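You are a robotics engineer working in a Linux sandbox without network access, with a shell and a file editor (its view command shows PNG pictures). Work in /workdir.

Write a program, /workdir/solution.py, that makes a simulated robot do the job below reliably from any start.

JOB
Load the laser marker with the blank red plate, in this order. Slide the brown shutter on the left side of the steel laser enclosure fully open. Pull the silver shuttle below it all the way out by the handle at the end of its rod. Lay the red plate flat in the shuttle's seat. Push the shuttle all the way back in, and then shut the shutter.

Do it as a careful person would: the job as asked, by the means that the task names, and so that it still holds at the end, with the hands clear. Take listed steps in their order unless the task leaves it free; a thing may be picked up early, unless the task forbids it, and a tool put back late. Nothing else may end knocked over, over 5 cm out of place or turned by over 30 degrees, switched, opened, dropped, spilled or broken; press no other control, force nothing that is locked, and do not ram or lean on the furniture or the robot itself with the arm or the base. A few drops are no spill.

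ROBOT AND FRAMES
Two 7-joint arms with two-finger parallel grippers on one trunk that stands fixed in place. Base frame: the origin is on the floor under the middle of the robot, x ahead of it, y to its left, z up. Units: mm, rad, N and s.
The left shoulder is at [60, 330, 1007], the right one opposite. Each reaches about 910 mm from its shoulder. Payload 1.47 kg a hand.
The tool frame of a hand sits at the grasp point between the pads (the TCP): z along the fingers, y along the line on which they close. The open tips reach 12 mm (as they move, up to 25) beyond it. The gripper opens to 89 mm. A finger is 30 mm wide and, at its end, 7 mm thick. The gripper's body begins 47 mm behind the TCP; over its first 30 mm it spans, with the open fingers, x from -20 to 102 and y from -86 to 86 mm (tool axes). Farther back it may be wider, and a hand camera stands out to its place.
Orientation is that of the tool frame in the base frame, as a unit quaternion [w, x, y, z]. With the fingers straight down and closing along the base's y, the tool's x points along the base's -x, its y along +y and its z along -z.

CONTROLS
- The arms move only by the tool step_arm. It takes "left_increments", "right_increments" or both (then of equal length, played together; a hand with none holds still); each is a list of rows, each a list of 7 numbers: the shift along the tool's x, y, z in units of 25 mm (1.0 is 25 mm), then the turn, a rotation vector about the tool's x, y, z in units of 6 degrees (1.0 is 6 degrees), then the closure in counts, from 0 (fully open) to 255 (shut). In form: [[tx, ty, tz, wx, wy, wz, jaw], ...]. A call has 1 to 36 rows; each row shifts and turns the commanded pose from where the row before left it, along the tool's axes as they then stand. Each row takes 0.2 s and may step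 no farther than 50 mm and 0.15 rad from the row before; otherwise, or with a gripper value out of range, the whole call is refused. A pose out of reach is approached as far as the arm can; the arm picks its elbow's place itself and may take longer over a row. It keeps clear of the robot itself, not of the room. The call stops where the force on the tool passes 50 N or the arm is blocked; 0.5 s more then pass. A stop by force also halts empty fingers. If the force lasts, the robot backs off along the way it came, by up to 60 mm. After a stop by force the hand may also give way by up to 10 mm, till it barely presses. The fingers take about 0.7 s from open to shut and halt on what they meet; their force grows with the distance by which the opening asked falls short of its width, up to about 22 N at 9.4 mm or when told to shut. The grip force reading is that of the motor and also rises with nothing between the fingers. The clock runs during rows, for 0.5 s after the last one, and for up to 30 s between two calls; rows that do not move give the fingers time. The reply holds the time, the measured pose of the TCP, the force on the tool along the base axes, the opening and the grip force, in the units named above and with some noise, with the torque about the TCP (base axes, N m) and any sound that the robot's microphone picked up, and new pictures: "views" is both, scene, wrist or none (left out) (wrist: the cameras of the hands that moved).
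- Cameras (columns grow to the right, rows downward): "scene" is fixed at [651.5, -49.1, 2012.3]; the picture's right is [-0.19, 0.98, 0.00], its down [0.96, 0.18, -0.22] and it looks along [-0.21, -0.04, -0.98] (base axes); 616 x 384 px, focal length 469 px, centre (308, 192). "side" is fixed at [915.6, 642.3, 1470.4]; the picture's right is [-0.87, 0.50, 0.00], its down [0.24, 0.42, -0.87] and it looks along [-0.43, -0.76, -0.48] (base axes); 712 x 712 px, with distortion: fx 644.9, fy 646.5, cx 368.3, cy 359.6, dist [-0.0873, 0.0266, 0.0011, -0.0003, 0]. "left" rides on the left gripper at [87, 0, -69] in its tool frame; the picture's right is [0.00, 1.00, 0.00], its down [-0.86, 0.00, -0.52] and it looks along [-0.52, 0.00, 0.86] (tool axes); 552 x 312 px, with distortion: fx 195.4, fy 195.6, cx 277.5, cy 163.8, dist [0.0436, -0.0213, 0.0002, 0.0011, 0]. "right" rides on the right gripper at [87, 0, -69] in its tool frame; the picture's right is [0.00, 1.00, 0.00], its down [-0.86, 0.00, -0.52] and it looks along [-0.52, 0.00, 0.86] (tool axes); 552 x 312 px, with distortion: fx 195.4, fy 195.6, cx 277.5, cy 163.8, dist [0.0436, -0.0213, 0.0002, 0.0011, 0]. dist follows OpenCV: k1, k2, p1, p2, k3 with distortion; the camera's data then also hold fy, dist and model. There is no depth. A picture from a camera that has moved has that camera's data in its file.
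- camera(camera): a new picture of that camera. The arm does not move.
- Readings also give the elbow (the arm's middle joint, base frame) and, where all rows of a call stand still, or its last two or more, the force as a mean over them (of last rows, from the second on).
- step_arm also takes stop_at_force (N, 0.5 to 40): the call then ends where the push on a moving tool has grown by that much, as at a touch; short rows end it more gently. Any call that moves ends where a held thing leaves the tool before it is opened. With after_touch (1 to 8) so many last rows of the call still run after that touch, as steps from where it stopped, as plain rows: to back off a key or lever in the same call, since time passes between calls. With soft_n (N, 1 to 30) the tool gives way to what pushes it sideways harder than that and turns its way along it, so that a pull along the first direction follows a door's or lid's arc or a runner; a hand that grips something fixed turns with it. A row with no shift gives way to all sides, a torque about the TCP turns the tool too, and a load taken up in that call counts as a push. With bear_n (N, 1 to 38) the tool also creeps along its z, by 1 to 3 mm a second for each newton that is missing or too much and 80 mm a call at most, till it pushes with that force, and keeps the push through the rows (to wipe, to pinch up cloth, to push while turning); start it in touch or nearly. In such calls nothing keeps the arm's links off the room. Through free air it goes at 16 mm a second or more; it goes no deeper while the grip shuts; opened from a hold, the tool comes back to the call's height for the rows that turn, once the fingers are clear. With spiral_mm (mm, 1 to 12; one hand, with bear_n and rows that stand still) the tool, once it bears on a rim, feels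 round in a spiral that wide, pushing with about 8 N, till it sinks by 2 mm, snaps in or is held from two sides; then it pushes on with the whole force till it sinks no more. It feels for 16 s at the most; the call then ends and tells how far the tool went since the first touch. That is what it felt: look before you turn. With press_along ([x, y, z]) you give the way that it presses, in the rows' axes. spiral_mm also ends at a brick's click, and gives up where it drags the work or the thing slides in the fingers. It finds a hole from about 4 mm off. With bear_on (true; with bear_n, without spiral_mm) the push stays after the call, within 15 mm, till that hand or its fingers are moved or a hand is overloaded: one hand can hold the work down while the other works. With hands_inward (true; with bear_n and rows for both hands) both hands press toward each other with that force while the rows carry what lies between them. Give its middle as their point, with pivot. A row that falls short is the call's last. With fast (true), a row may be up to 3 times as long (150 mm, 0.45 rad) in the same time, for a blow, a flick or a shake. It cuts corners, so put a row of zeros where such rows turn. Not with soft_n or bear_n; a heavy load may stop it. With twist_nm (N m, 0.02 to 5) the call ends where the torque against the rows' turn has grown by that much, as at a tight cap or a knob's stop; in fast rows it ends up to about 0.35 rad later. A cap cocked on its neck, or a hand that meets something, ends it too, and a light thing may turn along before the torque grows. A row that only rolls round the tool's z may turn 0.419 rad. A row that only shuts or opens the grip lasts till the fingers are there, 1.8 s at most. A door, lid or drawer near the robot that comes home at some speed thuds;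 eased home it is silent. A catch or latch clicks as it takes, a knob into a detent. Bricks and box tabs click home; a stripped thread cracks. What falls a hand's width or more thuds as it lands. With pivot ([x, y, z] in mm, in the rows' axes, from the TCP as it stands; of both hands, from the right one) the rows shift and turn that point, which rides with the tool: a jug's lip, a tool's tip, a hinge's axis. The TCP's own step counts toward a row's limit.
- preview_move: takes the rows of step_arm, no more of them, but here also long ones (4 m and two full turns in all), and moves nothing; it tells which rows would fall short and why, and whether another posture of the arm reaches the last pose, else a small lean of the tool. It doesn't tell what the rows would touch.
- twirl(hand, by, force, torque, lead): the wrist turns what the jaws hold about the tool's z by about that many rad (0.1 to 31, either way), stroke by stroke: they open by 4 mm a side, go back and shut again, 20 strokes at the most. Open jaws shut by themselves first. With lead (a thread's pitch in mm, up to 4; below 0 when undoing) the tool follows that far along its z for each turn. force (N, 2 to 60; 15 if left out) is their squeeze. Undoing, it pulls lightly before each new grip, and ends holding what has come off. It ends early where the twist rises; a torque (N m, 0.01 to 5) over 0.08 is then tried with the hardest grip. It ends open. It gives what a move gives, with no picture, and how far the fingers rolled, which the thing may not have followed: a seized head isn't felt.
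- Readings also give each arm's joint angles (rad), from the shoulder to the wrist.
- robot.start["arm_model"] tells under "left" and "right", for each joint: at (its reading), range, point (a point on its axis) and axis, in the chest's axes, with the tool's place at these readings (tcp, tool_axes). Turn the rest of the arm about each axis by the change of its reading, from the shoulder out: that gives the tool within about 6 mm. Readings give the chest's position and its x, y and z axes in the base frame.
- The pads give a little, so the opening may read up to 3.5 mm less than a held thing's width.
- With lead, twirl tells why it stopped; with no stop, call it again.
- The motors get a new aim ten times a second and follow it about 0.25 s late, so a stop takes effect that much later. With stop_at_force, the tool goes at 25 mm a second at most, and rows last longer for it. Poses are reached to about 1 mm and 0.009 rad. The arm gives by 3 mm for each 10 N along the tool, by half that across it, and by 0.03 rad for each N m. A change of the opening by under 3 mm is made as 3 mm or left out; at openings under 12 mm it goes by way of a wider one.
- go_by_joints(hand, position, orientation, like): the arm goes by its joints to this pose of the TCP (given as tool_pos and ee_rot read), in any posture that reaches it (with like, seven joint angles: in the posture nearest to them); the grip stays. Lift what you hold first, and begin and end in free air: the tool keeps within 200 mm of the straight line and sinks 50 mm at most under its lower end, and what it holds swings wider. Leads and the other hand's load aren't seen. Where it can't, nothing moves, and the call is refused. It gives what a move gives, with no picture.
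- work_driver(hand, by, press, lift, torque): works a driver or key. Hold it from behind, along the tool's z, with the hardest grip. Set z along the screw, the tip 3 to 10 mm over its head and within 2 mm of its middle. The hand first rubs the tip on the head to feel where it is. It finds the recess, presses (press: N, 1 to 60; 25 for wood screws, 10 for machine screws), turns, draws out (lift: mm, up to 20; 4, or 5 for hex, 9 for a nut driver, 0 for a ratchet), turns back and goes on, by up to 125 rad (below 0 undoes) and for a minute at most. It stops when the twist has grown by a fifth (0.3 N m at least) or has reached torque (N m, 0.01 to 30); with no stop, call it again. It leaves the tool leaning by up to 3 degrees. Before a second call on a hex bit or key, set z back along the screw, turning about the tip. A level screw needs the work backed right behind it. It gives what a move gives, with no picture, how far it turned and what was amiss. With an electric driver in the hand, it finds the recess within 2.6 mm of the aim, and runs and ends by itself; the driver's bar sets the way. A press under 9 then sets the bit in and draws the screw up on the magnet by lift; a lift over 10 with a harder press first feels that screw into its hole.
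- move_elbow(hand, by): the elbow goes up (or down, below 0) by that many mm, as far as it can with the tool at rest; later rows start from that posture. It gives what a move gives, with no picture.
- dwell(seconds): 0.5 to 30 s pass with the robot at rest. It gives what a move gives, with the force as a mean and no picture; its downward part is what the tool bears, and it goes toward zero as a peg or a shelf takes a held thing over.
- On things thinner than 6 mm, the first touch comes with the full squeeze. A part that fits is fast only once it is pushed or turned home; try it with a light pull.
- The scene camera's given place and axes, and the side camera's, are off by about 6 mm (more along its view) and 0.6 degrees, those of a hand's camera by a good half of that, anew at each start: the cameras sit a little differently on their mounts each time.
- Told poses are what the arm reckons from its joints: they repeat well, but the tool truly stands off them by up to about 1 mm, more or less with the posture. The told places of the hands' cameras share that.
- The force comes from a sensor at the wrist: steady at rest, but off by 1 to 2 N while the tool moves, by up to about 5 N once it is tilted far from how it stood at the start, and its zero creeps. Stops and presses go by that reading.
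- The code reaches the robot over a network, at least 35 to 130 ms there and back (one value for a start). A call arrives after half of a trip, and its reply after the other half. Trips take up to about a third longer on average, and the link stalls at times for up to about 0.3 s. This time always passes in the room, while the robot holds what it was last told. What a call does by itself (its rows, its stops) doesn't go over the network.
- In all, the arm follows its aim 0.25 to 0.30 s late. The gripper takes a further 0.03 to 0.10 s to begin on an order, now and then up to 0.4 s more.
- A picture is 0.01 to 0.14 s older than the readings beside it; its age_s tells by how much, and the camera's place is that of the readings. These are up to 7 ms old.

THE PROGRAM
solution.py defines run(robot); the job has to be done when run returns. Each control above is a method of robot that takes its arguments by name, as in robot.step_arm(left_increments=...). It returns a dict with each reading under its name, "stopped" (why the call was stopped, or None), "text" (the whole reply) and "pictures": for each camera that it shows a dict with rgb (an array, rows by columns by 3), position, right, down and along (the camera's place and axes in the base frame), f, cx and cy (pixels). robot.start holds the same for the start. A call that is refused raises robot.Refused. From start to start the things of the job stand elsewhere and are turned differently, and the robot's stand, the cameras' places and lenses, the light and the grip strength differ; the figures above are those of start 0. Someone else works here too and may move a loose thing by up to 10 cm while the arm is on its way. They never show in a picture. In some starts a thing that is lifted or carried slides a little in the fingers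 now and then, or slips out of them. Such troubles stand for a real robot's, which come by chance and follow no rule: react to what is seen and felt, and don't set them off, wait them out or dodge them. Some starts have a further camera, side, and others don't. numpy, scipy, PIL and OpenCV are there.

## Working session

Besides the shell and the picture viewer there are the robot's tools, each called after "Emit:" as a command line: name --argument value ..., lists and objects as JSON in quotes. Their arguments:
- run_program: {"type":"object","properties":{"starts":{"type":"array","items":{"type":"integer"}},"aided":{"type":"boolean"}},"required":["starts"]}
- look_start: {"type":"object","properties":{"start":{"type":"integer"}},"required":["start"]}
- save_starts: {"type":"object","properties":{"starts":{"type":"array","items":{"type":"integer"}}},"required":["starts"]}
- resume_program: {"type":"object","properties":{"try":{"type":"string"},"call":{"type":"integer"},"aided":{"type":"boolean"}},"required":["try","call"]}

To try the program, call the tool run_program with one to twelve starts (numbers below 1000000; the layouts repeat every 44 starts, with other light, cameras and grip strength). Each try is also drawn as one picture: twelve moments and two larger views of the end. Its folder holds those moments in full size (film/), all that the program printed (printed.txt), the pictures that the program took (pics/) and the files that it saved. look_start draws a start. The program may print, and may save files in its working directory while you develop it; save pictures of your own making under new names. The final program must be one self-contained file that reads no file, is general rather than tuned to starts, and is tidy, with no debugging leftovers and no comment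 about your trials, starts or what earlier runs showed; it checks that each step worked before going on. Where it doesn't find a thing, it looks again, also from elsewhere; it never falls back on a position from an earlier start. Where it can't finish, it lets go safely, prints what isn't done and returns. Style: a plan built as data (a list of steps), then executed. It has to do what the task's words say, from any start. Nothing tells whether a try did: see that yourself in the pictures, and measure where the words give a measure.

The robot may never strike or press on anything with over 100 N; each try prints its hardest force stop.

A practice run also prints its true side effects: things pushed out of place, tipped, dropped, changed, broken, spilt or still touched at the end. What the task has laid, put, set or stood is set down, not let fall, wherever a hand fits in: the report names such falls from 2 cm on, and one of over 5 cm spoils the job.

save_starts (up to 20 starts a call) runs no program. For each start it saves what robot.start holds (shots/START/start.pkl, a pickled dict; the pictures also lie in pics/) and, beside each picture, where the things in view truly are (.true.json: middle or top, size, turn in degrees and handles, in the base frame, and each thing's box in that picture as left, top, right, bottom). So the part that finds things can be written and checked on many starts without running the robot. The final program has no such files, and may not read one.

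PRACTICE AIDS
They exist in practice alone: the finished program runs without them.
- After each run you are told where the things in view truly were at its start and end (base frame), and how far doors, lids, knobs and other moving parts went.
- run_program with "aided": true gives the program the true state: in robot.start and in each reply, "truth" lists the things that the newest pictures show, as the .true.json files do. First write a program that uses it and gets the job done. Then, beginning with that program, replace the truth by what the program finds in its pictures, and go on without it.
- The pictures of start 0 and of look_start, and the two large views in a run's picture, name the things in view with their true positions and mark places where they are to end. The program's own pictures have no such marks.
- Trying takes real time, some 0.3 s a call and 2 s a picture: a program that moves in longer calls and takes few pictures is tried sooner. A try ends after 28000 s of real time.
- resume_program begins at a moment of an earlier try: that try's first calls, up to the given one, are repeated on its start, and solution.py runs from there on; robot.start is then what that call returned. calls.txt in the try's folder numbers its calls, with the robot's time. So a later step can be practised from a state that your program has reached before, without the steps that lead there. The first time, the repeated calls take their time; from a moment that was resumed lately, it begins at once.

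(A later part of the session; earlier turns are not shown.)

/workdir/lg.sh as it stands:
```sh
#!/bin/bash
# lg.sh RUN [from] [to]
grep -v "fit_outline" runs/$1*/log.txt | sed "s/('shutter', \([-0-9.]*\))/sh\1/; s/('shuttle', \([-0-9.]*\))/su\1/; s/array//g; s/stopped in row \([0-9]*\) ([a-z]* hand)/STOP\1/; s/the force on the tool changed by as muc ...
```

```bash
cd /workdir && cp -r src src_v3 && W=200 ./lg.sh 014_start28 55 260
```

```text
68.9 r grip<take_handle<slide_shutter 2 [-131.3 234.1 965.8] q [ 1.07 0.7 -0.6 1.31 -0.33 1.28 1.74] F [-0.1 0.4 0.4] w 46.0 room 39/140 
72.1 r traverse<travel<take_handle 13 [ -87.5 109.9 1030.6] q [ 1.17 0.61 -0.74 1.66 -1.1 1.16 1.01] F [-1.1 0.6 0.7] w 46.0 room 64/99 
73.4 r untwist 0 [ -87.2 109.9 1030.6] q [ 0.85 0.52 -0.32 1.64 -1.29 1.33 1.07] 
74.5 r traverse<travel<take_handle 3 [ -81.2 91.7 1041.8] q [ 0.86 0.47 -0.35 1.75 -1.44 1.29 0.98] F [-1. 0.4 1. ] w 46.0 room 56/105 
76.3 r traverse<travel<take_handle 6 [ -52.4 -28.9 1036.3] q [ 0.73 0.36 -0.5 1.99 -1.92 1.02 0.89] F [-2. 0.1 0.5] w 46.0 room 13/94 
79.0 r move<take_handle<slide_shutter 5 [ -13.6 -61.1 1026.7] q [ 0.63 0.48 -0.51 1.86 -1.95 0.93 0.92] F [-1.3 -0. 0.4] w 46.0 room 7/80 
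80.3 r grip<take_handle<slide_shutter 2 [ -13.6 -60.7 1025.4] q [ 0.63 0.48 -0.51 1.86 -1.95 0.92 0.92] F [1.1 0. 0.4] w 21.8 room -4/80 
87.5 r slide_to_stop<slide_shutter 24 [ -13.5 -60.6 1125.7] q [ 0.63 0.32 -0.51 1.8 -1.87 0.87 0.67] F [ 2.4 0.4 -2.5] w 21.8 room -3/103 STOP24: 
88.8 r grip<slide_shutter 2 [ -14.1 -61. 1126.2] q [ 0.63 0.32 -0.51 1.8 -1.87 0.88 0.68] F [-1.6 0.1 0.7] w 46.8 room -3/104 
90.4 r move<slide_shutter 5 [ -52. -28.5 1135.7] q [ 0.71 0.2 -0.48 1.92 -1.85 1. 0.64] F [-1.6 -0.1 0.7] w 46.8 room 16/147 
 pic 10 right shutter_is_at [sh99.4, su0.0, ([-99.1, 210.6, 901.0], 120.0, 0)]
## pull the shuttle all the way out
91.5 r grip<take_handle<slide_shuttle 2 [ -52.9 -28.6 1135.7] q [ 0.71 0.19 -0.48 1.93 -1.85 1. 0.64] F [-1.4 0.3 0.7] w 46.8 room 16/146 
95.7 r traverse<travel<take_handle 18 [ 1.2 46.4 1011.5] q [ 0.11 0.69 0.1 1. -0.25 1.23 -1.31] F [-0.9 -0. -0.7] w 46.8 room 20/82 
96.9 r untwist 0 [ 1.2 46.2 1011.6] q [ 0.34 0.71 -0.31 1. 0.05 1.22 -1.44] 
99.5 r move<take_handle<slide_shuttle 5 [ 0.3 1.4 985.2] q [ 0.29 0.67 -0.3 1.14 0.05 1.11 -1.5 ] F [-0.6 -0.3 -0.8] w 46.8 room 5/47 
100.7 r grip<take_handle<slide_shuttle 2 [ -0.8 1.6 985.3] q [ 0.28 0.69 -0.3 1.11 0.06 1.14 -1.51] F [1.1 0.1 1.1] w 27.3 room -3/47 
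109.7 r slide_to_stop<slide_shuttle 30 [ -0.4 152. 985.4] q [ 0.42 0.91 -0.26 0.72 0.02 1.35 -1.28] F [ 6.4 -9.3 1.9] w 26.9 room 52/158 ['heard: click']
111.3 r grip<slide_shuttle 2 [ -0.7 152.4 985.3] q [ 0.42 0.92 -0.25 0.7 0.02 1.36 -1.28] F [-0.8 -0.2 -0.4] w 46.0 room 6/158 
112.9 r move<slide_shuttle 5 [ -0.3 107.5 1010.9] q [ 0.39 0.78 -0.26 0.88 0.01 1.28 -1.34] F [-0.4 0.1 -0.8] w 46.0 room 20/135 
114.2 r grip<view_seat<shuttle_is_out 2 [ -0.4 107.6 1011.1] q [ 0.39 0.78 -0.26 0.88 0.01 1.28 -1.34] F [-0.4 -0. -0.7] w 65.9 room 26/135 
115.7 r traverse<travel<view_seat 4 [ -0.1 27.5 1013.4] q [ 0.17 0.84 -0.18 0.73 0.12 1.44 -1.51] F [-0.5 0.3 -0.3] w 65.9 room 31/58 
117.1 r move<view_seat<shuttle_is_out 2 [ -0.8 12.4 999.3] q [ 0.15 0.81 -0.18 0.81 0.13 1.4 -1.55] F [-0.4 0.1 -0.9] w 65.9 room 17/39 
 pic 11 right view_seat<shuttle_is_out [sh99.4, su149.9, ([-99.1, 210.6, 901.0], 120.0, 0), ([-1.1, 353.6, 901.0], -90.0, 0)]
## lay the red plate flat in the seat
 pick right (-1, 0, 22) (([-99.1, 209.7, 903. ]), ([ 0. , 0. , -60.1])) blue (([ -3., 350., 903.]), ([ 0., 0., 90.]))
118.1 r grip<pick_plate<pick_plate 2 [ 0.3 12.3 999.2] q [ 0.15 0.82 -0.18 0.79 0.13 1.4 -1.55] F [-0.4 -0.1 -1. ] w 65.9 room 18/40 
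119.6 r traverse<travel<come_down_on 4 [ -38.9 52.9 1036.7] q [ 0.22 0.68 -0.16 0.91 0.09 1.45 -1.6 ] F [-0.7 -0.1 -1. ] w 65.9 room 51/97 
121.9 r traverse<travel<come_down_on 8 [-126. 222.6 961.1] q [ 0.47 0.58 -0.07 1.25 0.04 1.31 -1.69] F [-0.3 -0.4 -0.4] w 65.9 room 41/183 
122.9 r untwist 0 [-126.1 222.4 961. ] q [ 0.56 0.59 -0.2 1.25 0.12 1.31 -1.73] 
 pic 12 right see_plate<come_down_on<pick_plate [sh99.4, su149.9, ([-99.1, 210.6, 901.0], 120.0, 0), ([-1.1, 353.6, 901.0], -90.0, 0)]
 poses_from_corners [(([-89. , 199.5, -16.8]), ([ 5.3, 0. , -62.8]))] 
 fit_plate (([-96.7, 208.5, 903. ]), ([ -0.2, 0. , -60.4])) 
125.0 r move<come_down_on<pick_plate 3 [-108.2 227.8 930.6] q [ 0.57 0.69 -0.23 1.19 0.15 1.29 -1.75] F [-0.7 -0. -0.5] w 65.9 room 10/150 
 pic 13 right see_plate<come_down_on<pick_plate [sh99.4, su149.9, ([-99.1, 210.6, 901.0], 120.0, 0), ([-1.1, 353.6, 901.0], -90.0, 0)]
 poses_from_corners [(([-92. , 200.4, -10.7]), ([ 3.2, 1.8, -61.5]))] 
 fit_plate (([-96.4, 208.6, 903.4]), ([ -0.2, -0. , -60.4])) 
126.0 r move<come_down_on<pick_plate 1 [-107.2 227.5 930.5] q [ 0.56 0.69 -0.23 1.18 0.15 1.29 -1.75] F [-0.7 0.1 -0.5] w 65.9 room 11/150 
129.7 r feel<pick_plate<pick_plate 17 [-107.1 227.8 918.6] q [ 0.56 0.69 -0.23 1.21 0.15 1.26 -1.75] F [-0.7 -0.1 0.2] w 65.9 room -2/141 STOP16: 
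130.4 r move<pick_plate<pick_plate 1 [-107.1 227.9 920.8] q [ 0.56 0.69 -0.23 1.2 0.15 1.26 -1.75] F [-0.4 -0. -0.3] w 65.9 room -0/142 
131.8 r grip<pick_plate<pick_plate 2 [-106.9 228.2 922. ] q [ 0.56 0.69 -0.23 1.21 0.15 1.26 -1.74] F [-0.8 -0. 1.7] w 49.9 room -2/143 
133.2 r move<pick_plate<pick_plate 4 [-107.2 226.3 931.7] q [ 0.56 0.68 -0.23 1.19 0.15 1.28 -1.74] F [-0.6 0.1 -1. ] w 49.9 room 8/151 
135.1 r move<withdraw<pick_plate 5 [-121.5 220.7 961.5] q [ 0.57 0.6 -0.23 1.24 0.13 1.32 -1.74] F [-0.7 0.3 -0.9] w 49.9 room 38/180 
 pic 14 right see_held_plate<pick_plate<pick_plate [sh99.4, su149.9, ([-112.1, 203.6, 941.0], 120.0, 0), ([-1.1, 353.6, 901.0], -90.0, 0)]
 poses_from_corners [(([-8.6, -0.8, -7.2]), ([-3.2, -0.7, -1.1]))] 
 fit_plate (([-22.5, 1. , 18.4]), ([-0.3, -0.5, -0.3])) 
## the plate sits too awkwardly in the fingers
 handover_spot (([-100., 210., 903.]), ([ 0., 0., 120.])) cpu 0.2
136.4 r traverse<travel<put_plate_aside 2 [-127. 221.8 959.3] q [ 0.58 0.58 -0.23 1.28 0.13 1.29 -1.73] F [-0.5 0.3 -0.9] w 49.9 room 35/182 
 pic 15 right see_held_plate<put_plate_aside<bring_plate_near [sh99.4, su149.9, ([-118.1, 205.6, 939.0], 120.0, 0), ([-1.1, 353.6, 901.0], -90.0, 0)]
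 poses_from_corners [(([-7.6, 0.4, -8.9]), ([-2.9, -1.2, -1.6]))] 
 fit_plate (([-22.3, 1.3, 18.9]), ([-0.3, -0.7, -0.2])) 
138.4 r move<put_plate_aside<bring_plate_near 3 [-112.1 229.1 929.5] q [ 0.57 0.65 -0.22 1.25 0.13 1.24 -1.74] F [-0.7 -0.1 -0.9] w 49.9 room 5/154 
141.6 r feel<set_down<put_plate_aside 17 [-111.8 229.2 922.4] q [ 0.57 0.66 -0.21 1.26 0.13 1.23 -1.74] F [-0.2 -0.2 0.1] w 49.9 room -2/148 STOP13: 
142.8 r grip<set_down<put_plate_aside 2 [-111.8 229.2 922.4] q [ 0.57 0.66 -0.21 1.26 0.13 1.22 -1.74] F [-0.5 -0.1 -0.7] w 65.9 room 1/148 
143.7 r move<set_down<put_plate_aside 2 [-112.2 229.2 931.1] q [ 0.57 0.65 -0.21 1.25 0.13 1.24 -1.74] F [-0.5 -0. -0.7] w 65.9 room 10/155 
144.9 r move<put_plate_aside<bring_plate_near 3 [-127.9 221.6 959.1] q [ 0.58 0.56 -0.21 1.3 0.11 1.27 -1.72] F [-0.7 -0.1 -0.9] w 65.9 room 39/184 
 pic 16 right see_plate<put_plate_aside<bring_plate_near [sh99.4, su149.9, ([-102.1, 212.6, 901.0], 120.0, 0), ([-1.1, 353.6, 901.0], -90.0, 0)]
 poses_from_corners [(([-92.7, 202.8, -13.5]), ([ 5. , -0.2, -60.7]))] 
 fit_plate (([-99.8, 210.4, 903.6]), ([ 0.1, -0. , 120.2])) 
 pick right (1, 0, 22) (([-99.6, 210. , 903. ]), ([ 0. , 0. , 120.2])) blue (([ -3., 350., 903.]), ([ 0., 0., 90.]))
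146.1 r grip<pick_plate<pick_plate 2 [-127.7 221.7 959.3] q [ 0.58 0.57 -0.21 1.3 0.11 1.27 -1.72] F [-0.7 -0. -0.7] w 65.9 room 38/183 
147.0 r traverse<travel<come_down_on 2 [-126.3 221.8 960.9] q [ 0.57 0.58 -0.21 1.27 0.12 1.29 -1.74] F [-0.5 -0.1 -0.6] w 65.9 room 41/184 
 pic 17 right see_plate<come_down_on<pick_plate [sh99.4, su149.9, ([-102.1, 212.6, 901.0], 120.0, 0), ([-1.1, 353.6, 901.0], -90.0, 0)]
 poses_from_corners [(([-94.4, 204. , -12. ]), ([ 2.8, -1.9, -61.1]))] 
 fit_plate (([-100.1, 210.4, 903.1]), ([ 0.2, -0. , 120.3])) 
149.2 r move<come_down_on<pick_plate 3 [-110.8 229.8 930.7] q [ 0.55 0.68 -0.19 1.2 0.13 1.28 -1.75] F [-0.5 0.2 -0.4] w 65.9 room 11/152 
 pic 18 right see_plate<come_down_on<pick_plate [sh99.4, su149.9, ([-102.1, 212.6, 901.0], 120.0, 0), ([-1.1, 353.6, 901.0], -90.0, 0)]
 poses_from_corners [(([-95.2, 201.4, -11.4]), ([ 3.5, 1. , -60.7]))] 
 fit_plate (([-99.9, 210.2, 903.1]), ([ 0.2, 0. , 120.2])) 
150.1 r move<come_down_on<pick_plate 1 [-111. 229.6 930.6] q [ 0.55 0.67 -0.2 1.2 0.13 1.28 -1.75] F [-0.5 0.3 -0.5] w 65.9 room 11/152 
153.7 r feel<pick_plate<pick_plate 17 [-110.4 229.6 918.8] q [ 0.55 0.68 -0.19 1.23 0.13 1.25 -1.75] F [-1.4 0.2 0.1] w 65.9 room -2/143 STOP15: 
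154.5 r move<pick_plate<pick_plate 1 [-110.6 229.5 920.7] q [ 0.55 0.68 -0.19 1.22 0.13 1.25 -1.75] F [-0.5 0.2 -0.8] w 65.9 room -1/143 
156.2 r grip<pick_plate<pick_plate 2 [-110.9 229.5 922.1] q [ 0.55 0.68 -0.19 1.22 0.13 1.25 -1.74] F [-0.5 0.1 1.7] w 50.3 room -1/147 
157.6 r move<pick_plate<pick_plate 4 [-111.6 228.5 930.9] q [ 0.55 0.67 -0.19 1.2 0.12 1.28 -1.73] F [-0.6 0.2 -1.1] w 49.9 room 7/152 
159.6 r move<withdraw<pick_plate 5 [-126.3 222.4 961.3] q [ 0.56 0.59 -0.19 1.25 0.11 1.32 -1.73] F [-0.9 0.1 -1. ] w 49.9 room 38/184 
 pic 19 right see_held_plate<pick_plate<pick_plate [sh99.4, su149.9, ([-117.1, 205.6, 941.0], 120.0, 0), ([-1.1, 353.6, 901.0], -90.0, 0)]
 poses_from_corners [(([-8.9, -0.3, -8.3]), ([ 3.4, -2.8, -179. ]))] 
 fit_plate (([-22.4, 0.7, 18.9]), ([-0.2, -0.7, 0.3])) 
161.5 r traverse<travel<lay_plate 6 [-109.8 156.8 955.2] q [ 0.53 0.55 -0.29 1.35 0.14 1.25 -1.34] F [-0.3 0.2 -1.1] w 49.9 room 32/143 
 pic 20 right see_held_plate<lay_plate<load_plate [sh99.4, su149.9, ([-111.1, 136.6, 935.0], 90.0, 1), ([-1.1, 353.6, 901.0], -90.0, 0)]
 poses_from_corners [(([-9.3, 0.3, -8.7]), ([-3.5, -2.1, -1.1]))] 
 fit_plate (([-22.9, 0.8, 18.9]), ([-0. , -1.3, 0.6])) 
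167.5 r lay_plate<load_plate 26 [ -1.8 4.1 988.1] q [ 0.15 0.9 -0.25 0.68 0.19 1.49 -1.59] F [-0.8 0.2 -1.6] w 49.9 room 6/29 
 pic 21 right see_held_plate<lay_plate<load_plate [sh99.4, su149.9, ([-0.1, -15.4, 968.0], 91.0, 5), ([-1.1, 353.6, 901.0], -90.0, 0)]
 poses_from_corners [(([-7.4, 0.2, -9. ]), ([-3.6, -2.7, -1.8]))] 
 fit_plate (([-22.5, 0.7, 18.9]), ([-0.1, -0.9, 0.5])) 
169.0 r move<lay_plate<load_plate 4 [ -1.1 -7.7 983.3] q [ 0.14 0.89 -0.25 0.72 0.2 1.47 -1.6 ] F [-0.7 -0.1 -1.2] w 49.9 room 0/19 
 pic 22 right see_held_plate<lay_plate<load_plate [sh99.4, su149.9, ([-0.1, -26.4, 963.0], 90.0, 5), ([-1.1, 353.6, 901.0], -90.0, 0)]
 poses_from_corners [(([ -8.7, -0.7, -10. ]), ([-5.9, -1.5, -1.5]))] 
 fit_plate (([-21.9, 0.5, 18.2]), ([-0.1, -0.2, 0.4])) 
## the plate sits too awkwardly in the fingers
171.4 r move<withdraw<back_off 6 [ -25.1 13.2 1012.7] q [ 0.24 0.75 -0.33 0.88 0.22 1.45 -1.59] F [-0.3 -0.2 -1.5] w 49.9 room 19/61 
 handover_spot (([-100., 210., 903.]), ([ 0., 0., 90.])) cpu 0.2
175.1 r traverse<travel<put_plate_aside 14 [-117.8 191.3 982.9] q [ 0.56 0.54 -0.27 1.29 0.14 1.31 -1.27] F [-0.4 -0.3 -1.1] w 49.9 room 58/173 
176.5 r traverse<travel<put_plate_aside 4 [-116.5 225.3 958.2] q [ 0.58 0.63 -0.24 1.2 0.14 1.32 -1.23] F [-0.3 0.2 -0.7] w 49.9 room 34/176 
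 pic 23 right see_held_plate<put_plate_aside<bring_plate_near [sh99.4, su149.9, ([-117.1, 205.6, 938.0], 90.0, 0), ([-1.1, 353.6, 901.0], -90.0, 0)]
 poses_from_corners [(([-10.7, 0. , -11.5]), ([-4.8, -1.1, -1.4]))] 
 fit_plate (([-22.9, 1.4, 19.2]), ([-0. , -1.2, 0.5])) 
178.4 r move<put_plate_aside<bring_plate_near 3 [-101.4 233.2 930.2] q [ 0.57 0.7 -0.23 1.16 0.15 1.27 -1.23] F [-0.8 0.1 -1.2] w 49.9 room 7/152 
181.5 r feel<set_down<put_plate_aside 17 [-101.6 233.1 922.7] q [ 0.57 0.71 -0.23 1.18 0.15 1.25 -1.23] F [-0.3 -0.1 -0.1] w 49.9 room -2/145 STOP13: 
182.7 r grip<set_down<put_plate_aside 2 [-101.6 233.1 922.7] q [ 0.57 0.71 -0.23 1.18 0.15 1.25 -1.23] F [-0.4 -0. -0.5] w 65.9 room 1/145 
183.9 r move<set_down<put_plate_aside 3 [-102. 233.2 930.8] q [ 0.57 0.7 -0.23 1.17 0.14 1.27 -1.22] F [-0.1 -0.2 -0.7] w 65.9 room 10/152 
185.2 r move<put_plate_aside<bring_plate_near 3 [-117. 225.6 959.7] q [ 0.58 0.61 -0.23 1.24 0.12 1.28 -1.22] F [-0.5 0.2 -0.7] w 65.9 room 38/181 
 pic 24 right see_plate<put_plate_aside<bring_plate_near [sh99.4, su149.9, ([-103.1, 213.6, 901.0], 90.0, 0), ([-1.1, 353.6, 901.0], -90.0, 0)]
 poses_from_corners [(([-98.9, 202. , -15.2]), ([ 6.4, -3. , -89.6]))] 
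 fit_plate (([-100.7, 211.1, 903.4]), ([ 0.1, -0. , 90.3])) 
 pick right (1, 0, 22) (([-100.7, 210.9, 903. ]), ([ 0. , 0. , 90.3])) blue (([ -3., 350., 903.]), ([ 0., 0., 90.]))
186.3 r grip<pick_plate<pick_plate 2 [-116.9 225.7 959.6] q [ 0.58 0.61 -0.23 1.24 0.12 1.28 -1.22] F [-0.5 0.2 -0.6] w 65.9 room 38/181 
187.3 r traverse<travel<come_down_on 2 [-115.7 226. 960.8] q [ 0.57 0.63 -0.23 1.19 0.14 1.33 -1.23] F [ 0.1 0.1 -1.1] w 65.9 room 41/180 
 pic 25 right see_plate<come_down_on<pick_plate [sh99.4, su149.9, ([-103.1, 213.6, 901.0], 90.0, 0), ([-1.1, 353.6, 901.0], -90.0, 0)]
 poses_from_corners [(([-98.5, 200.3, -18.4]), ([ 8.6, -2.6, -89.1]))] 
 fit_plate (([-100.8, 210.8, 903.1]), ([ 0.1, 0. , 90.2])) 
189.6 r move<come_down_on<pick_plate 3 [-100.8 232.8 930.6] q [ 0.55 0.72 -0.21 1.12 0.15 1.31 -1.23] F [-0.4 -0.1 -0.3] w 65.9 room 11/149 
 pic 26 right see_plate<come_down_on<pick_plate [sh99.4, su149.9, ([-103.1, 213.6, 901.0], 90.0, 0), ([-1.1, 353.6, 901.0], -90.0, 0)]
 poses_from_corners [(([-100.6, 202.4, -9.9]), ([ 3.5, -1.7, -89.3]))] 
 fit_plate (([-100.4, 210.9, 903.4]), ([ 0.2, 0. , 90.3])) 
190.5 r move<come_down_on<pick_plate 1 [-101. 232.8 930.8] q [ 0.55 0.72 -0.21 1.12 0.15 1.31 -1.23] F [-0.5 -0.1 -0.4] w 65.9 room 11/149 
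193.9 r feel<pick_plate<pick_plate 17 [-100.4 232.6 918.8] q [ 0.55 0.73 -0.21 1.15 0.15 1.28 -1.23] F [-0.3 -0.1 0.1] w 65.9 room -1/140 STOP14: 
194.7 r move<pick_plate<pick_plate 1 [-100.5 232.8 920.8] q [ 0.55 0.73 -0.21 1.15 0.15 1.28 -1.23] F [-0.2 -0.1 -0.4] w 65.9 room 0/141 
196.4 r grip<pick_plate<pick_plate 2 [-100.3 232.3 922. ] q [ 0.55 0.72 -0.21 1.15 0.15 1.28 -1.22] F [-0.1 0.5 1.9] w 49.9 room -2/142 
197.8 r move<pick_plate<pick_plate 4 [-101.1 232.4 931.2] q [ 0.55 0.72 -0.21 1.13 0.14 1.31 -1.22] F [-0.2 -0.1 -0.7] w 49.9 room 8/150 
199.7 r move<withdraw<pick_plate 5 [-114.5 226. 961.2] q [ 0.56 0.64 -0.21 1.17 0.13 1.34 -1.22] F [-0.2 0.1 -0.9] w 49.9 room 38/178 
 pic 27 right see_held_plate<pick_plate<pick_plate [sh99.4, su149.9, ([-116.1, 207.6, 941.0], 90.0, 0), ([-1.1, 353.6, 901.0], -90.0, 0)]
 poses_from_corners [(([-8.7, -0.8, -7.6]), ([-3. , -1.8, -1.4]))] 
 fit_plate (([-22. , 1.3, 19. ]), ([-0.1, -1.5, 0.2])) 
201.6 r traverse<travel<lay_plate 6 [-111.1 156.3 954.8] q [ 0.49 0.53 -0.23 1.38 0.11 1.23 -1.32] F [-0.5 0.1 -0.9] w 49.9 room 31/139 
 pic 28 right see_held_plate<lay_plate<load_plate [sh99.4, su149.9, ([-111.1, 137.6, 934.0], 90.0, 1), ([-1.1, 353.6, 901.0], -90.0, 0)]
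 poses_from_corners [(([-7.5, -0.5, -8.1]), ([-2.9, -2.8, -0.9]))] 
 fit_plate (([-22.1, 1.5, 18.9]), ([-0.1, -1.5, 0.1])) 
207.5 r lay_plate<load_plate 26 [ -1.5 3.5 989.3] q [ 0.14 0.87 -0.2 0.73 0.15 1.46 -1.57] F [-0.8 -0.2 -0.9] w 49.9 room 6/28 
 pic 29 right see_held_plate<lay_plate<load_plate [sh99.4, su149.9, ([-0.1, -15.4, 969.0], 90.0, 6), ([-1.1, 353.6, 901.0], -90.0, 0)]
 poses_from_corners [(([-6.6, 0.8, -6.8]), ([-2. , -3. , -1.1]))] 
 fit_plate (([-22.1, 0.9, 19.1]), ([-0.1, -0.7, 0. ])) 
209.0 r move<lay_plate<load_plate 4 [ -0.9 -8. 982.7] q [ 0.12 0.92 -0.2 0.66 0.15 1.5 -1.58] F [-0.7 -0.2 -1. ] w 49.9 room 1/19 
 pic 30 right see_held_plate<lay_plate<load_plate [sh99.4, su149.9, ([0.9, -26.4, 962.0], 90.0, 4), ([-1.1, 353.6, 901.0], -90.0, 0)]
 poses_from_corners [(([-5.9, 0.1, -7.9]), ([-3.3, -2.5, -1.4]))] 
 fit_plate (([-21.2, 0.9, 18.8]), ([-0.2, -0.4, 0.1])) 
209.9 r move<lay_plate<load_plate 1 [ -1. -9.7 983.2] q [ 0.12 0.91 -0.2 0.66 0.15 1.5 -1.58] F [-0.7 -0.2 -1.3] w 49.9 room 1/19 
 pic 31 right see_held_plate<lay_plate<load_plate [sh99.4, su149.9, ([-0.1, -28.4, 963.0], 90.0, 4), ([-1.1, 353.6, 901.0], -90.0, 0)]
 poses_from_corners [(([-6.8, 0.3, -8.9]), ([-5.1, -0.7, -0.5]))] 
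 fit_plate (([-21.3, 0.9, 18.8]), ([-0.3, -0.4, 0.1])) 
212.2 r feel<set_down<lay_plate 16 [ -1.6 -9.3 980.4] q [ 0.12 0.9 -0.2 0.69 0.15 1.48 -1.58] F [ 0. -0.5 0.3] w 49.9 room -3/16 STOP8: 
214.6 r feel<set_down<lay_plate 8 [ -1.8 -9.3 980.3] q [ 0.12 0.9 -0.2 0.69 0.15 1.48 -1.58] F [ 0. -0.4 0.6] w 49.9 room -3/16 STOP8: 
215.8 r grip<set_down<lay_plate 2 [ -0.9 -9.7 979.4] q [ 0.11 0.9 -0.2 0.69 0.16 1.48 -1.59] F [-0.4 -0.3 -0.7] w 60.8 room -1/14 
216.8 r move<set_down<lay_plate 2 [ -1.6 -9.3 987.8] q [ 0.11 0.92 -0.19 0.64 0.16 1.51 -1.58] F [-0.6 -0.5 -0.6] w 60.8 room 7/21 
217.9 r grip<view_seat<load_plate 2 [ -1.7 -9.3 987.8] q [ 0.11 0.92 -0.19 0.64 0.16 1.51 -1.58] F [-0.4 -0.7 -0.8] w 65.9 room 8/21 
219.5 r move<view_seat<load_plate 3 [ -0.1 12.2 1000.4] q [ 0.17 0.81 -0.2 0.82 0.14 1.39 -1.55] F [-0.8 -0.5 -1.2] w 65.9 room 18/40 
 pic 32 right view_seat<load_plate [sh99.4, su150.0, ([-0.1, -27.4, 955.0], 90.0, 0), ([-1.1, 353.6, 901.0], -90.0, 0)]
 fit_plate (([ 1. , -30.7, 957.1]), ([ 0.5, 0.3, 90.3])) 
## push the shuttle all the way in
220.9 r grip<take_handle<slide_shuttle 2 [ 0. 12.2 1000.1] q [ 0.16 0.81 -0.2 0.82 0.14 1.39 -1.55] F [-0.8 -0.4 -1.2] w 46.0 room 15/39 
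222.3 r traverse<travel<take_handle 4 [ 0. 107.2 1010.8] q [ 0.38 0.79 -0.25 0.86 0.01 1.29 -1.34] F [-0.5 -0.2 -0.8] w 46.0 room 20/134 
224.9 r move<take_handle<slide_shuttle 5 [ -0.1 152.1 984.6] q [ 0.43 0.86 -0.24 0.81 -0. 1.28 -1.26] F [-0.3 -0.6 -0.8] w 46.0 room 5/158 
226.1 r grip<take_handle<slide_shuttle 2 [ -0.6 152.2 986.1] q [ 0.42 0.88 -0.23 0.76 0. 1.32 -1.28] F [8.5 0.9 0.3] w 26.9 room -4/157 
235.1 r slide_to_stop<slide_shuttle 30 [ -0.9 2.1 986.3] q [ 0.26 0.69 -0.27 1.1 0.05 1.16 -1.52] F [0.3 6.4 2.2] w 26.5 room -1/45 ['heard: click']
236.7 r grip<slide_shuttle 2 [ -0.6 1.9 986.1] q [ 0.26 0.69 -0.27 1.1 0.04 1.16 -1.52] F [-0.6 -0.3 -0.9] w 46.4 room 6/45 
238.3 r move<slide_shuttle 5 [ 0.5 46.3 1010.2] q [ 0.31 0.71 -0.26 1. 0.02 1.22 -1.44] F [-0.8 -0.5 -0.9] w 46.4 room 20/87 
 pic 33 right shuttle_is_in [sh99.4, su0.0, ([-0.0, -177.4, 955.0], 90.0, 0), ([-1.1, 353.6, 901.0], -90.0, 0)]
## shut the shutter
239.3 r grip<take_handle<slide_shutter 2 [ 0.6 45.9 1010.6] q [ 0.31 0.71 -0.26 1. 0.02 1.22 -1.44] F [-0.7 -0.5 -0.7] w 46.4 room 19/87 
241.9 r traverse<travel<take_handle 10 [ -23. 10.3 1068.5] q [ 0.75 0.65 -0.66 1.24 -0.55 1.17 -0.59] F [-0.8 0.8 0.5] w 46.4 room 40/194 
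243.2 r untwist 0 [ -22.9 10. 1069.3] q [ 0.49 0.59 -0.24 1.22 -0.81 1.28 -0.49] 
246.1 r traverse<travel<take_handle 10 [ -52.7 -28.3 1134.6] q [ 0.72 0.19 -0.48 1.93 -1.86 1. 0.65] F [-1.4 -0.1 0.7] w 46.4 room 17/146 
248.7 r move<take_handle<slide_shutter 5 [ -14.4 -61.7 1125.6] q [ 0.62 0.31 -0.51 1.8 -1.87 0.87 0.68] F [-1.6 -0.3 0.1] w 46.4 room -3/103 
250.9 r grip<take_handle<slide_shutter 2 [ -14.4 -61.7 1125.4] q [ 0.62 0.31 -0.51 1.8 -1.87 0.87 0.67] F [-1.6 -0.9 -2.1] w 21.8 room -4/103 
257.7 r slide_to_stop<slide_shutter 24 [ -14.2 -61.8 1025.3] q [ 0.61 0.47 -0.48 1.86 -1.95 0.93 0.92] F [-4.5 0.2 8.5] w 21.8 room 7/78 ['heard: thud']
260.3 r grip<slide_shutter 2 [ -14.4 -61.7 1024.3] q [ 0.61 0.47 -0.48 1.86 -1.96 0.94 0.92] F [-1.5 -0.4 0.6] w 46.8 room 6/79 
261.9 r move<slide_shutter 5 [ -52.7 -29.8 1028.6] q [ 0.69 0.36 -0.45 1.99 -1.92 1.04 0.9 ] F [-1.8 -0.7 0.3] w 46.8 room 6/87 
 pic 34 right shutter_is_at [sh-0.0, su0.0, ([-0.0, -177.4, 955.0], 90.0, 0), ([-1.1, 353.6, 901.0], -90.0, 0)]
## take the hands clear
264.9 r traverse<travel<park 11 [-292.8 -62. 1188.8] q [ 0.89 -0.2 -0.26 2.14 -1.35 1.9 0.35] F [-1.1 1.3 1.5] w 46.8 room 70/242 
269.5 r traverse<travel<park 20 [-527.7 -243. 1298.5] q [ 0.76 -0.71 -0.61 1.33 -0.55 2.35 -0.82] F [-0.4 -0.1 -1.1] w 46.8 room 245/316 
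271.6 r untwist 0 [-527.3 -243.1 1298.4] q [-0.44 -0.39 -0.25 1.38 -0.1 2.14 -1.42] 
## The laser marker is loaded.
```

View /workdir/runs/014_start28/film.png

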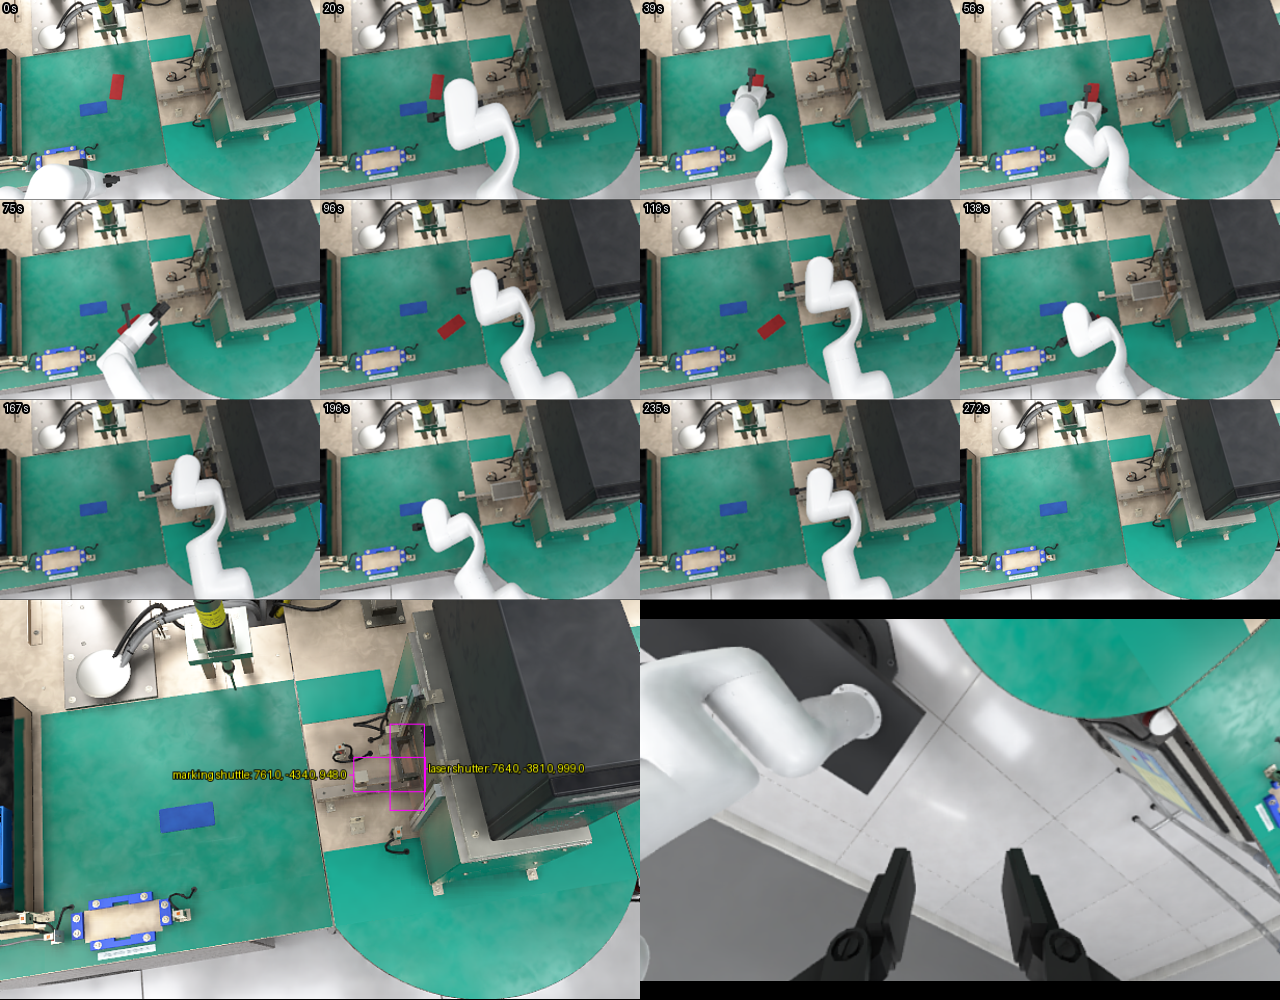

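```bash
cd /workdir && grep -c thud runs/014_*/log.txt; grep -h thud runs/014_*/log.txt | cut -c1-250; W=190 ./lg.sh 014_start6 22 120
```

```text
runs/014_start0/log.txt:1
runs/014_start16/log.txt:0
runs/014_start27/log.txt:0
runs/014_start28/log.txt:1
runs/014_start39/log.txt:0
runs/014_start4/log.txt:0
runs/014_start6/log.txt:1
runs/014_start9/log.txt:0
218.0 r slide_to_stop<slide_shutter 24 [ -13.8  -60.6 1026.6] q [ 1.    0.3  -0.54  2.12 -1.76  1.2   0.87] F [ 0.62 -2.59 -0.2 ] w 22.1 room 7/80 stopped in row 24 (right hand): the force on the tool changed by as much as ['heard: thud']
257.7 r slide_to_stop<slide_shutter 24 [ -14.2  -61.8 1025.3] q [ 0.61  0.47 -0.48  1.86 -1.95  0.93  0.92] F [-4.5  0.2  8.5] w 21.8 room 7/78  ['heard: thud']
252.6 r slide_to_stop<slide_shutter 24 [ -14.4  -61.3 1026.9] q [ 0.7   0.35 -0.4   2.02 -1.9   1.11  0.89] F [-1.   0.7  0. ] w 22.0 room 8/80 stopped in row 24 (right hand): the force on the tool changed by as much as ['heard: thud']
46.6 l traverse<travel<come_down_on 13 [-201.8 591.6 1158.8] q [-0.96 -0.5 0.83 1.92 0.05 1.22 1.45] F [-0.6 -0.1 0.4] w 0.0 room 164/234 
48.3 l untwist 0 [-201.6 591.8 1158.2] q [-0.35 -0.32 0.4 1.92 -0.26 1.25 1.69] 
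50.7 l traverse<travel<come_down_on 8 [ -54.6 491.1 1085.4] q [-0.26 0.09 0.56 1.82 -0.77 0.89 1.68] F [-0.6 -0. 0.4] w 0.0 room 150/225 
52.1 l untwist 0 [ -54.6 491.2 1085.2] q [-0.04 0.08 0.34 1.83 -0.75 0.87 1.68] 
55.3 l traverse<travel<come_down_on 12 [190.1 327.9 963.5] q [ 0.07 1.14 0.44 0.82 -1.14 0.29 0.81] F [-1.7 0.19 0.6 ] w 0.0 room 38/84 
57.0 l untwist 0 [190.1 327.8 963.8] q [ 0.23 1.09 0.07 0.89 -0.61 0.15 0.6 ] 
 pic 5 left see_plate<come_down_on<rake_plate [sh-0.0, su0.0, ([180.3, 314.8, 901.0], -92.0, 0), ([-40.1, 431.0, 901.0], -90.0, 0)]
 poses_from_corners [] 
 fit_plate (([181.6, 313. , 895.8]), ([ 0. , 0. , 87.9])) 
58.5 l traverse<travel<come_down_on 2 [184.4 334.6 963.1] q [ 0.24 1.04 0.01 0.97 -0.63 0.11 0.66] F [-1.5 0.09 0.4 ] w 0.0 room 39/73 
60.5 l move<come_down_on<rake_plate 3 [198.9 329.6 934.2] q [ 0.23 1.19 0.05 0.79 -0.6 0.14 0.59] F [-1.5 0.09 0.7 ] w 0.0 room 9/44 
 pic 6 left see_plate<come_down_on<rake_plate [sh-0.0, su0.0, ([180.3, 314.8, 901.0], -92.0, 0), ([-40.1, 431.0, 901.0], -90.0, 0)]
 poses_from_corners [] 
 fit_plate (([180.4, 317. , 902.8]), ([-0. , -0. , 88.1])) 
61.8 l move<come_down_on<rake_plate 1 [202.3 332.9 934.4] q [ 0.22 1.21 0.07 0.76 -0.59 0.15 0.56] F [-1.6 0.39 0.5 ] w 0.0 room 10/44 
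 pic 7 left see_plate<come_down_on<rake_plate [sh-0.0, su0.0, ([180.3, 314.8, 901.0], -92.0, 0), ([-40.1, 431.0, 901.0], -90.0, 0)]
 poses_from_corners [] 
 fit_plate (([180.5, 317. , 903. ]), ([ 0. , -0. , 87.9])) 
62.9 l move<come_down_on<rake_plate 1 [202.2 332.9 933.7] q [ 0.22 1.21 0.07 0.76 -0.59 0.15 0.56] F [-1.4 0.5 0.4] w 0.0 room 8/43 
66.1 l feel<rake_plate<rake_plate 15 [201.9 333. 924.9] q [ 0.22 1.22 0.05 0.76 -0.59 0.14 0.58] F [-1.1 0.2 1.6] w 0.0 room 0/34 STOP13: 
69.8 l rake_plate<rake_plate<bring_plate_near 15 [143.9 336.3 924.7] q [ 0.42 0.94 -0.32 1.28 -0.64 -0.14 0.89] F [1.6 0.11 4.2 ] w 0.0 room 0/35 
71.2 l move<rake_plate<rake_plate 3 [145.1 336. 937.2] q [ 0.4 0.92 -0.28 1.28 -0.65 -0.11 0.86] F [-1.4 0.3 0.7] w 0.0 room 12/42 
72.7 l move<rake_plate<rake_plate 3 [130.5 340.6 960.2] q [ 0.42 0.83 -0.29 1.38 -0.66 -0.12 0.86] F [-1.5 0.39 0.4 ] w 0.0 room 36/55 
 pic 8 left see_plate<rake_plate<rake_plate [sh-0.0, su0.0, ([134.4, 306.6, 901.0], -69.0, 0), ([-40.1, 431.0, 901.0], -90.0, 0)]
 poses_from_corners [(([135.3, 303.7, -23.1]), ([ 5.8, 21.9, -71.3])), (([135.7, 308.4, -23.3]), ([ 22.3, -15.2, -72.1]))] 
 fit_plate (([135.2, 306.1, 896.5]), ([ 0. , 0. , 111.3])) 
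 handover_spot (([-100., 210., 903.]), ([ 0., 0., -120.])) cpu 0.2
 pick left (-1, 50, -18) (([131.6, 306.7, 903. ]), ([ 0. , 0. , 111.3])) blue (([-37., 428., 903.]), ([ 0., 0., 90.]))
74.9 l grip<pick_plate<pick_plate 2 [130.7 340.2 959.8] q [ 0.42 0.83 -0.29 1.37 -0.66 -0.11 0.86] F [-1.4 0.1 0.5] w 66.5 room 38/55 
77.2 l traverse<travel<come_down_on 8 [113.6 335.2 959.6] q [-0.02 0.88 0.49 1.11 -0.37 0.62 -0.22] F [-0.7 -1.1 0.1] w 66.0 room 33/131 
78.7 l untwist 0 [114.1 335.7 959.6] q [ 0.21 0.82 0.11 1.12 0.09 0.59 -0.45] 
81.1 l traverse<travel<come_down_on 8 [106.5 335.5 964.3] q [-0.13 1.03 0.59 0.9 0.34 0.88 -1.28] F [-0.9 0.2 0.1] w 66.0 room 41/89 
82.3 l untwist 0 [106.5 335.7 964.1] q [-0.03 0.99 0.36 0.89 0.58 0.93 -1.36] 
 pic 9 left see_plate<come_down_on<pick_plate [sh-0.0, su0.0, ([134.4, 306.6, 901.0], -69.0, 0), ([-40.1, 431.0, 901.0], -90.0, 0)]
 poses_from_corners [(([134.7, 307.5, -21.5]), ([ 13.5, -14.9, -72.5])), (([133.2, 305.4, -21.5]), ([ 7.6, 25.7, -71.9]))] 
 fit_plate (([133.1, 305.7, 895.8]), ([ -0. , 0. , 111.3])) 
84.7 l move<come_down_on<pick_plate 3 [122.8 331.3 934.3] q [ 0.01 1.14 0.35 0.69 0.54 0.96 -1.34] F [-0.7 0.5 0.1] w 66.0 room 10/75 
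 pic 10 left see_plate<come_down_on<pick_plate [sh-0.0, su0.0, ([134.4, 306.6, 901.0], -69.0, 0), ([-40.1, 431.0, 901.0], -90.0, 0)]
 poses_from_corners [(([131.9, 303.3, -17. ]), ([ -2.6, 23.8, -70.8])), (([132.1, 311.1, -16.9]), ([ 20.9, -20.9, -71.1]))] 
 fit_plate (([132.9, 305.5, 895.3]), ([ 0. , 0. , 111.2])) 
85.8 l move<come_down_on<pick_plate 1 [122.8 331.4 934.5] q [ 0.01 1.14 0.35 0.7 0.55 0.96 -1.34] F [-0.8 0.7 -0.1] w 66.0 room 11/76 
89.5 l feel<pick_plate<pick_plate 16 [122.7 332. 923.9] q [ 0.01 1.15 0.35 0.71 0.55 0.94 -1.36] F [-0.8 0.5 1. ] w 66.5 room 1/70 STOP15: 
90.7 l move<pick_plate<pick_plate 1 [122.7 331.8 924.7] q [ 0.01 1.14 0.35 0.71 0.55 0.94 -1.36] F [-0.9 0.6 0. ] w 66.0 room 1/70 
92.2 l grip<pick_plate<pick_plate 2 [122.5 332.4 926.1] q [ 0.01 1.14 0.36 0.71 0.55 0.94 -1.36] F [-0.8 0.3 2.4] w 50.0 room 1/71 
93.8 l move<pick_plate<pick_plate 4 [122. 331.7 934. ] q [ 0.01 1.15 0.36 0.67 0.54 0.98 -1.34] F [-0.9 0.1 -0.5] w 50.0 room 8/75 
95.9 l move<withdraw<pick_plate 5 [106.6 337.2 964.2] q [-0.04 1. 0.37 0.87 0.57 0.94 -1.36] F [-0.8 0.4 -0.6] w 50.0 room 38/93 
 pic 11 left see_held_plate<pick_plate<pick_plate [sh-0.0, su0.0, ([117.4, 310.5, 940.0], -69.0, 0), ([-40.1, 431.0, 901.0], -90.0, 0)]
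 poses_from_corners [(([ 2.3, -2.2, -16. ]), ([ 5.2, 15.3, -0.5])), (([ -1.3, 0. , -15.7]), ([ 15.6, -15.4, -0.5]))] 
 fit_plate (([-5.3, 0.9, 42. ]), ([49.5, -0.1, -0.5])) 
 handover_spot (([-100., 210., 903.]), ([ 0., 0., -90.])) cpu 0.2
99.9 l traverse<travel<put_plate_aside 16 [-102.8 252.1 973.1] q [-0.2 0.46 0.61 1.74 0.78 0.86 -1.73] F [-0.6 0.6 -0.2] w 0.0 room 38/124 STOP15: the held thing left the tool; the commanded
## the plate left the fingers
101.6 l grip<examine<find_plate 2 [-102.7 252.1 973.2] q [-0.2 0.46 0.6 1.73 0.77 0.87 -1.73] F [-0.4 0.7 -0.1] w 88.8 room 40/124 
104.4 l traverse<travel<examine 10 [-103.4 238.3 1019.9] q [ 0.39 0.66 0.28 0.99 -0.17 1.51 -0.95] F [-0.3 -0.3 -0.1] w 88.8 room 108/178 
 pic 12 left see_plate<examine<find_plate [sh-0.0, su0.0, ([-71.4, 235.9, 901.0], -87.0, 0), ([-40.1, 431.0, 901.0], -90.0, 0)]
 poses_from_corners [(([-70.2, 247.7, -22. ]), ([ -3.8, -4.1, -87.1])), (([-71.2, 238.2, -21.5]), ([-43.9, 19.8, -78. ]))] 
 fit_plate (([-72.4, 241.1, 897.2]), ([-0. , -0. , 92.7])) 
## slide the shutter fully open
112.4 l traverse<travel<park 35 [-447.5 736.1 1276.2] q [-0.41 -0.45 -0.15 1.52 -0.07 2.06 1.55] F [ 0. -0.1 -0.2] w 88.8 room 257/257 
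114.1 l untwist 0 [-447. 735.9 1276.3] q [-1.11 -0.46 0.23 1.52 0.12 2.07 1.28] 
115.6 l traverse<travel<park 4 [-480.5 776.5 1296.6] q [-1.2 -0.39 0.18 1.4 0.08 2.12 1.46] F [ 0. -0.1 -0.2] w 88.8 room 224/224 
117.2 r grip<take_handle<slide_shutter 2 [-475.5 -298. 1297.7] q [-0.43 -0.39 -0.25 1.39 -0.11 2.12 -1.43] F [0.2 0.4 0.2] w 46.5 room 193/253 
119.7 r traverse<travel<take_handle 8 [-345.1 -172.1 1229.3] q [-0.3 -0.14 0.36 1.48 -0.47 2.19 -0.53] F [-0.9 -0.2 0.4] w 46.5 room 41/64 
121.1 r untwist 0 [-344.9 -172.5 1229.6] q [ 0.07 -0.13 0.04 1.47 -0.5 2.21 -0.49] 
124.2 r traverse<travel<take_handle 12 [-185.8 -18.2 1145.1] q [ 0.48 0.28 0.22 1.62 -1.17 2.06 0.32] F [-1.5 0.19 -0.3 ] w 46.5 room 51/221 
125.5 r untwist 0 [-185.9 -18. 1145.2] q [ 0.65 0.28 0.01 1.62 -1.13 2.01 0.3 ] 
128.2 r traverse<travel<take_handle 10 [ -52.5 -29.5 1035.6] q [ 0.52 0.24 -0.08 2.12 -1.87 1.26 0.84] F [-1.3 1.1 0.1] w 46.5 room 12/93 
129.3 r untwist 0 [ -52.3 -29.5 1035.9] q [ 0.71 0.25 -0.29 2.12 -1.85 1.22 0.85] 
132.0 r move<take_handle<slide_shutter 5 [ -14.5 -61.5 1025.1] q [ 0.63 0.34 -0.32 2.02 -1.9 1.13 0.88] F [-1.1 1. 0. ] w 46.5 room 6/80 
133.5 r grip<take_handle<slide_shutter 2 [ -14. -61. 1026.9] q [ 0.63 0.34 -0.32 2.01 -1.9 1.13 0.88] F [-1.6 0.89 3. ] w 22.0 room -3/80 
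140.7 r slide_to_stop<slide_shutter 24 [ -14. -61.2 1127.2] q [ 0.62 0.18 -0.31 1.96 -1.84 1.08 0.63] F [-0.9 0.8 -7.2] w 22.0 room -4/104 STOP24: 
142.1 r grip<slide_shutter 2 [ -14. -61.2 1127.4] q [ 0.62 0.18 -0.31 1.96 -1.84 1.08 0.63] F [-1.2 0.9 0.1] w 46.8 room -2/104 
143.8 r move<slide_shutter 5 [ -53.2 -29.3 1138. ] q [ 0.69 0.08 -0.26 2.05 -1.79 1.19 0.6 ] F [-1.1 0.7 0.1] w 46.8 room 16/146 
 pic 13 right shutter_is_at [sh99.4, su0.0, ([-71.4, 235.9, 901.0], -87.0, 0)]
## pull the shuttle all the way out
145.1 r grip<take_handle<slide_shuttle 2 [ -52.9 -29.7 1137.9] q [ 0.69 0.08 -0.26 2.05 -1.79 1.19 0.6 ] F [-1.1 0.9 0.1] w 46.8 room 15/145 
149.4 r traverse<travel<take_handle 18 [ -2.5 44.1 1016.7] q [ 0.2 0.62 0.13 1.07 -0.3 1.38 -1.16] F [-0.1 0.5 0.3] w 46.8 room 22/94 
150.8 r untwist 0 [ -2.5 43.9 1016.3] q [ 0.43 0.63 -0.26 1.07 -0.05 1.35 -1.27] 
151.9 r traverse<travel<take_handle 2 [ -0.2 47. 1011.6] q [ 0.4 0.63 -0.23 1.09 -0.01 1.33 -1.34] F [0.1 0.7 0.5] w 46.8 room 23/86 
154.7 r move<take_handle<slide_shuttle 5 [ 0.2 2.4 985.4] q [ 0.35 0.58 -0.24 1.25 -0.01 1.21 -1.4 ] F [0.1 0.6 0.3] w 46.8 room 8/38 
156.1 r grip<take_handle<slide_shuttle 2 [ 0.2 2.5 985.6] q [ 0.34 0.59 -0.23 1.22 -0.01 1.24 -1.41] F [2.8 0.81 1.3 ] w 24.0 room -3/38 
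165.2 r slide_to_stop<slide_shuttle 30 [ -0.4 152.3 985.5] q [ 0.48 0.88 -0.17 0.73 -0.03 1.48 -1.19] F [ 1.14 -10.4 3.3 ] w 23.5 room 54/124 ['heard: click']
166.9 r grip<slide_shuttle 2 [ -0.3 152.5 985.6] q [ 0.48 0.88 -0.17 0.71 -0.03 1.49 -1.18] F [-0. 0.3 0.3] w 46.0 room 8/123 
168.6 r move<slide_shuttle 5 [ -0.1 108.3 1010.9] q [ 0.44 0.74 -0.18 0.89 -0.04 1.43 -1.24] F [0.2 0.5 0.3] w 46.0 room 21/128 
169.9 r grip<view_seat<shuttle_is_out 2 [ -0.1 108.2 1011. ] q [ 0.44 0.74 -0.18 0.89 -0.04 1.43 -1.24] F [0.1 0.6 0.4] w 66.0 room 27/128 
171.4 r traverse<travel<view_seat 4 [ -0.1 28.5 1012.6] q [ 0.23 0.78 -0.12 0.79 0.09 1.57 -1.42] F [-0.1 0.5 0.2] w 66.0 room 31/59 
173.0 r move<view_seat<shuttle_is_out 2 [ -0.4 11.6 999.6] q [ 0.21 0.75 -0.12 0.87 0.08 1.53 -1.45] F [0.1 0.3 0.4] w 66.0 room 18/42 
 pic 14 right view_seat<shuttle_is_out [sh99.4, su150.0, ([-71.4, 235.9, 901.0], -87.0, 0), ([-40.1, 431.0, 901.0], -90.0, 0)]
## lay the red plate flat in the seat
 pick right (1, 0, 22) (([-72.4, 237.6, 903. ]), ([ 0. , 0. , 92.7])) blue (([-43., 426., 903.]), ([ 0., 0., 90.]))
174.3 r grip<pick_plate<pick_plate 2 [ -0.3 11.6 999.6] q [ 0.21 0.75 -0.12 0.87 0.08 1.53 -1.45] F [0.2 0.3 0.5] w 66.0 room 18/42 
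176.3 r traverse<travel<come_down_on 6 [ -97.5 134.6 1013.1] q [ 0.44 0.44 -0.07 1.33 0.03 1.38 -1.23] F [0.1 0.3 0.5] w 66.0 room 43/137 
177.4 r untwist 0 [ -97.6 135. 1012.8] q [ 0.57 0.45 -0.25 1.33 0.11 1.39 -1.28] 
179.1 r traverse<travel<come_down_on 5 [-87.1 251.2 960.9] q [ 0.64 0.73 -0.17 1.03 0.11 1.4 -1.12] F [ 0.4 -0.4 0.3] w 66.0 room 40/175 
 pic 15 right see_plate<come_down_on<pick_plate [sh99.4, su150.0, ([-71.4, 235.9, 901.0], -87.0, 0), ([-40.1, 431.0, 901.0], -90.0, 0)]
 poses_from_corners [(([-69. , 225.5, -15.8]), ([ 3.5, 3.6, -88.7]))] 
 fit_plate (([-70.7, 234.2, 902.8]), ([ 0.1, -0. , 92.7])) 
181.5 r move<come_down_on<pick_plate 3 [-71.5 255.7 930.9] q [ 0.62 0.81 -0.16 0.98 0.12 1.36 -1.13] F [0.1 0.3 0.5] w 66.0 room 11/147 
 pic 16 right see_plate<come_down_on<pick_plate [sh99.4, su150.0, ([-71.4, 235.9, 901.0], -87.0, 0), ([-40.1, 431.0, 901.0], -90.0, 0)]
```

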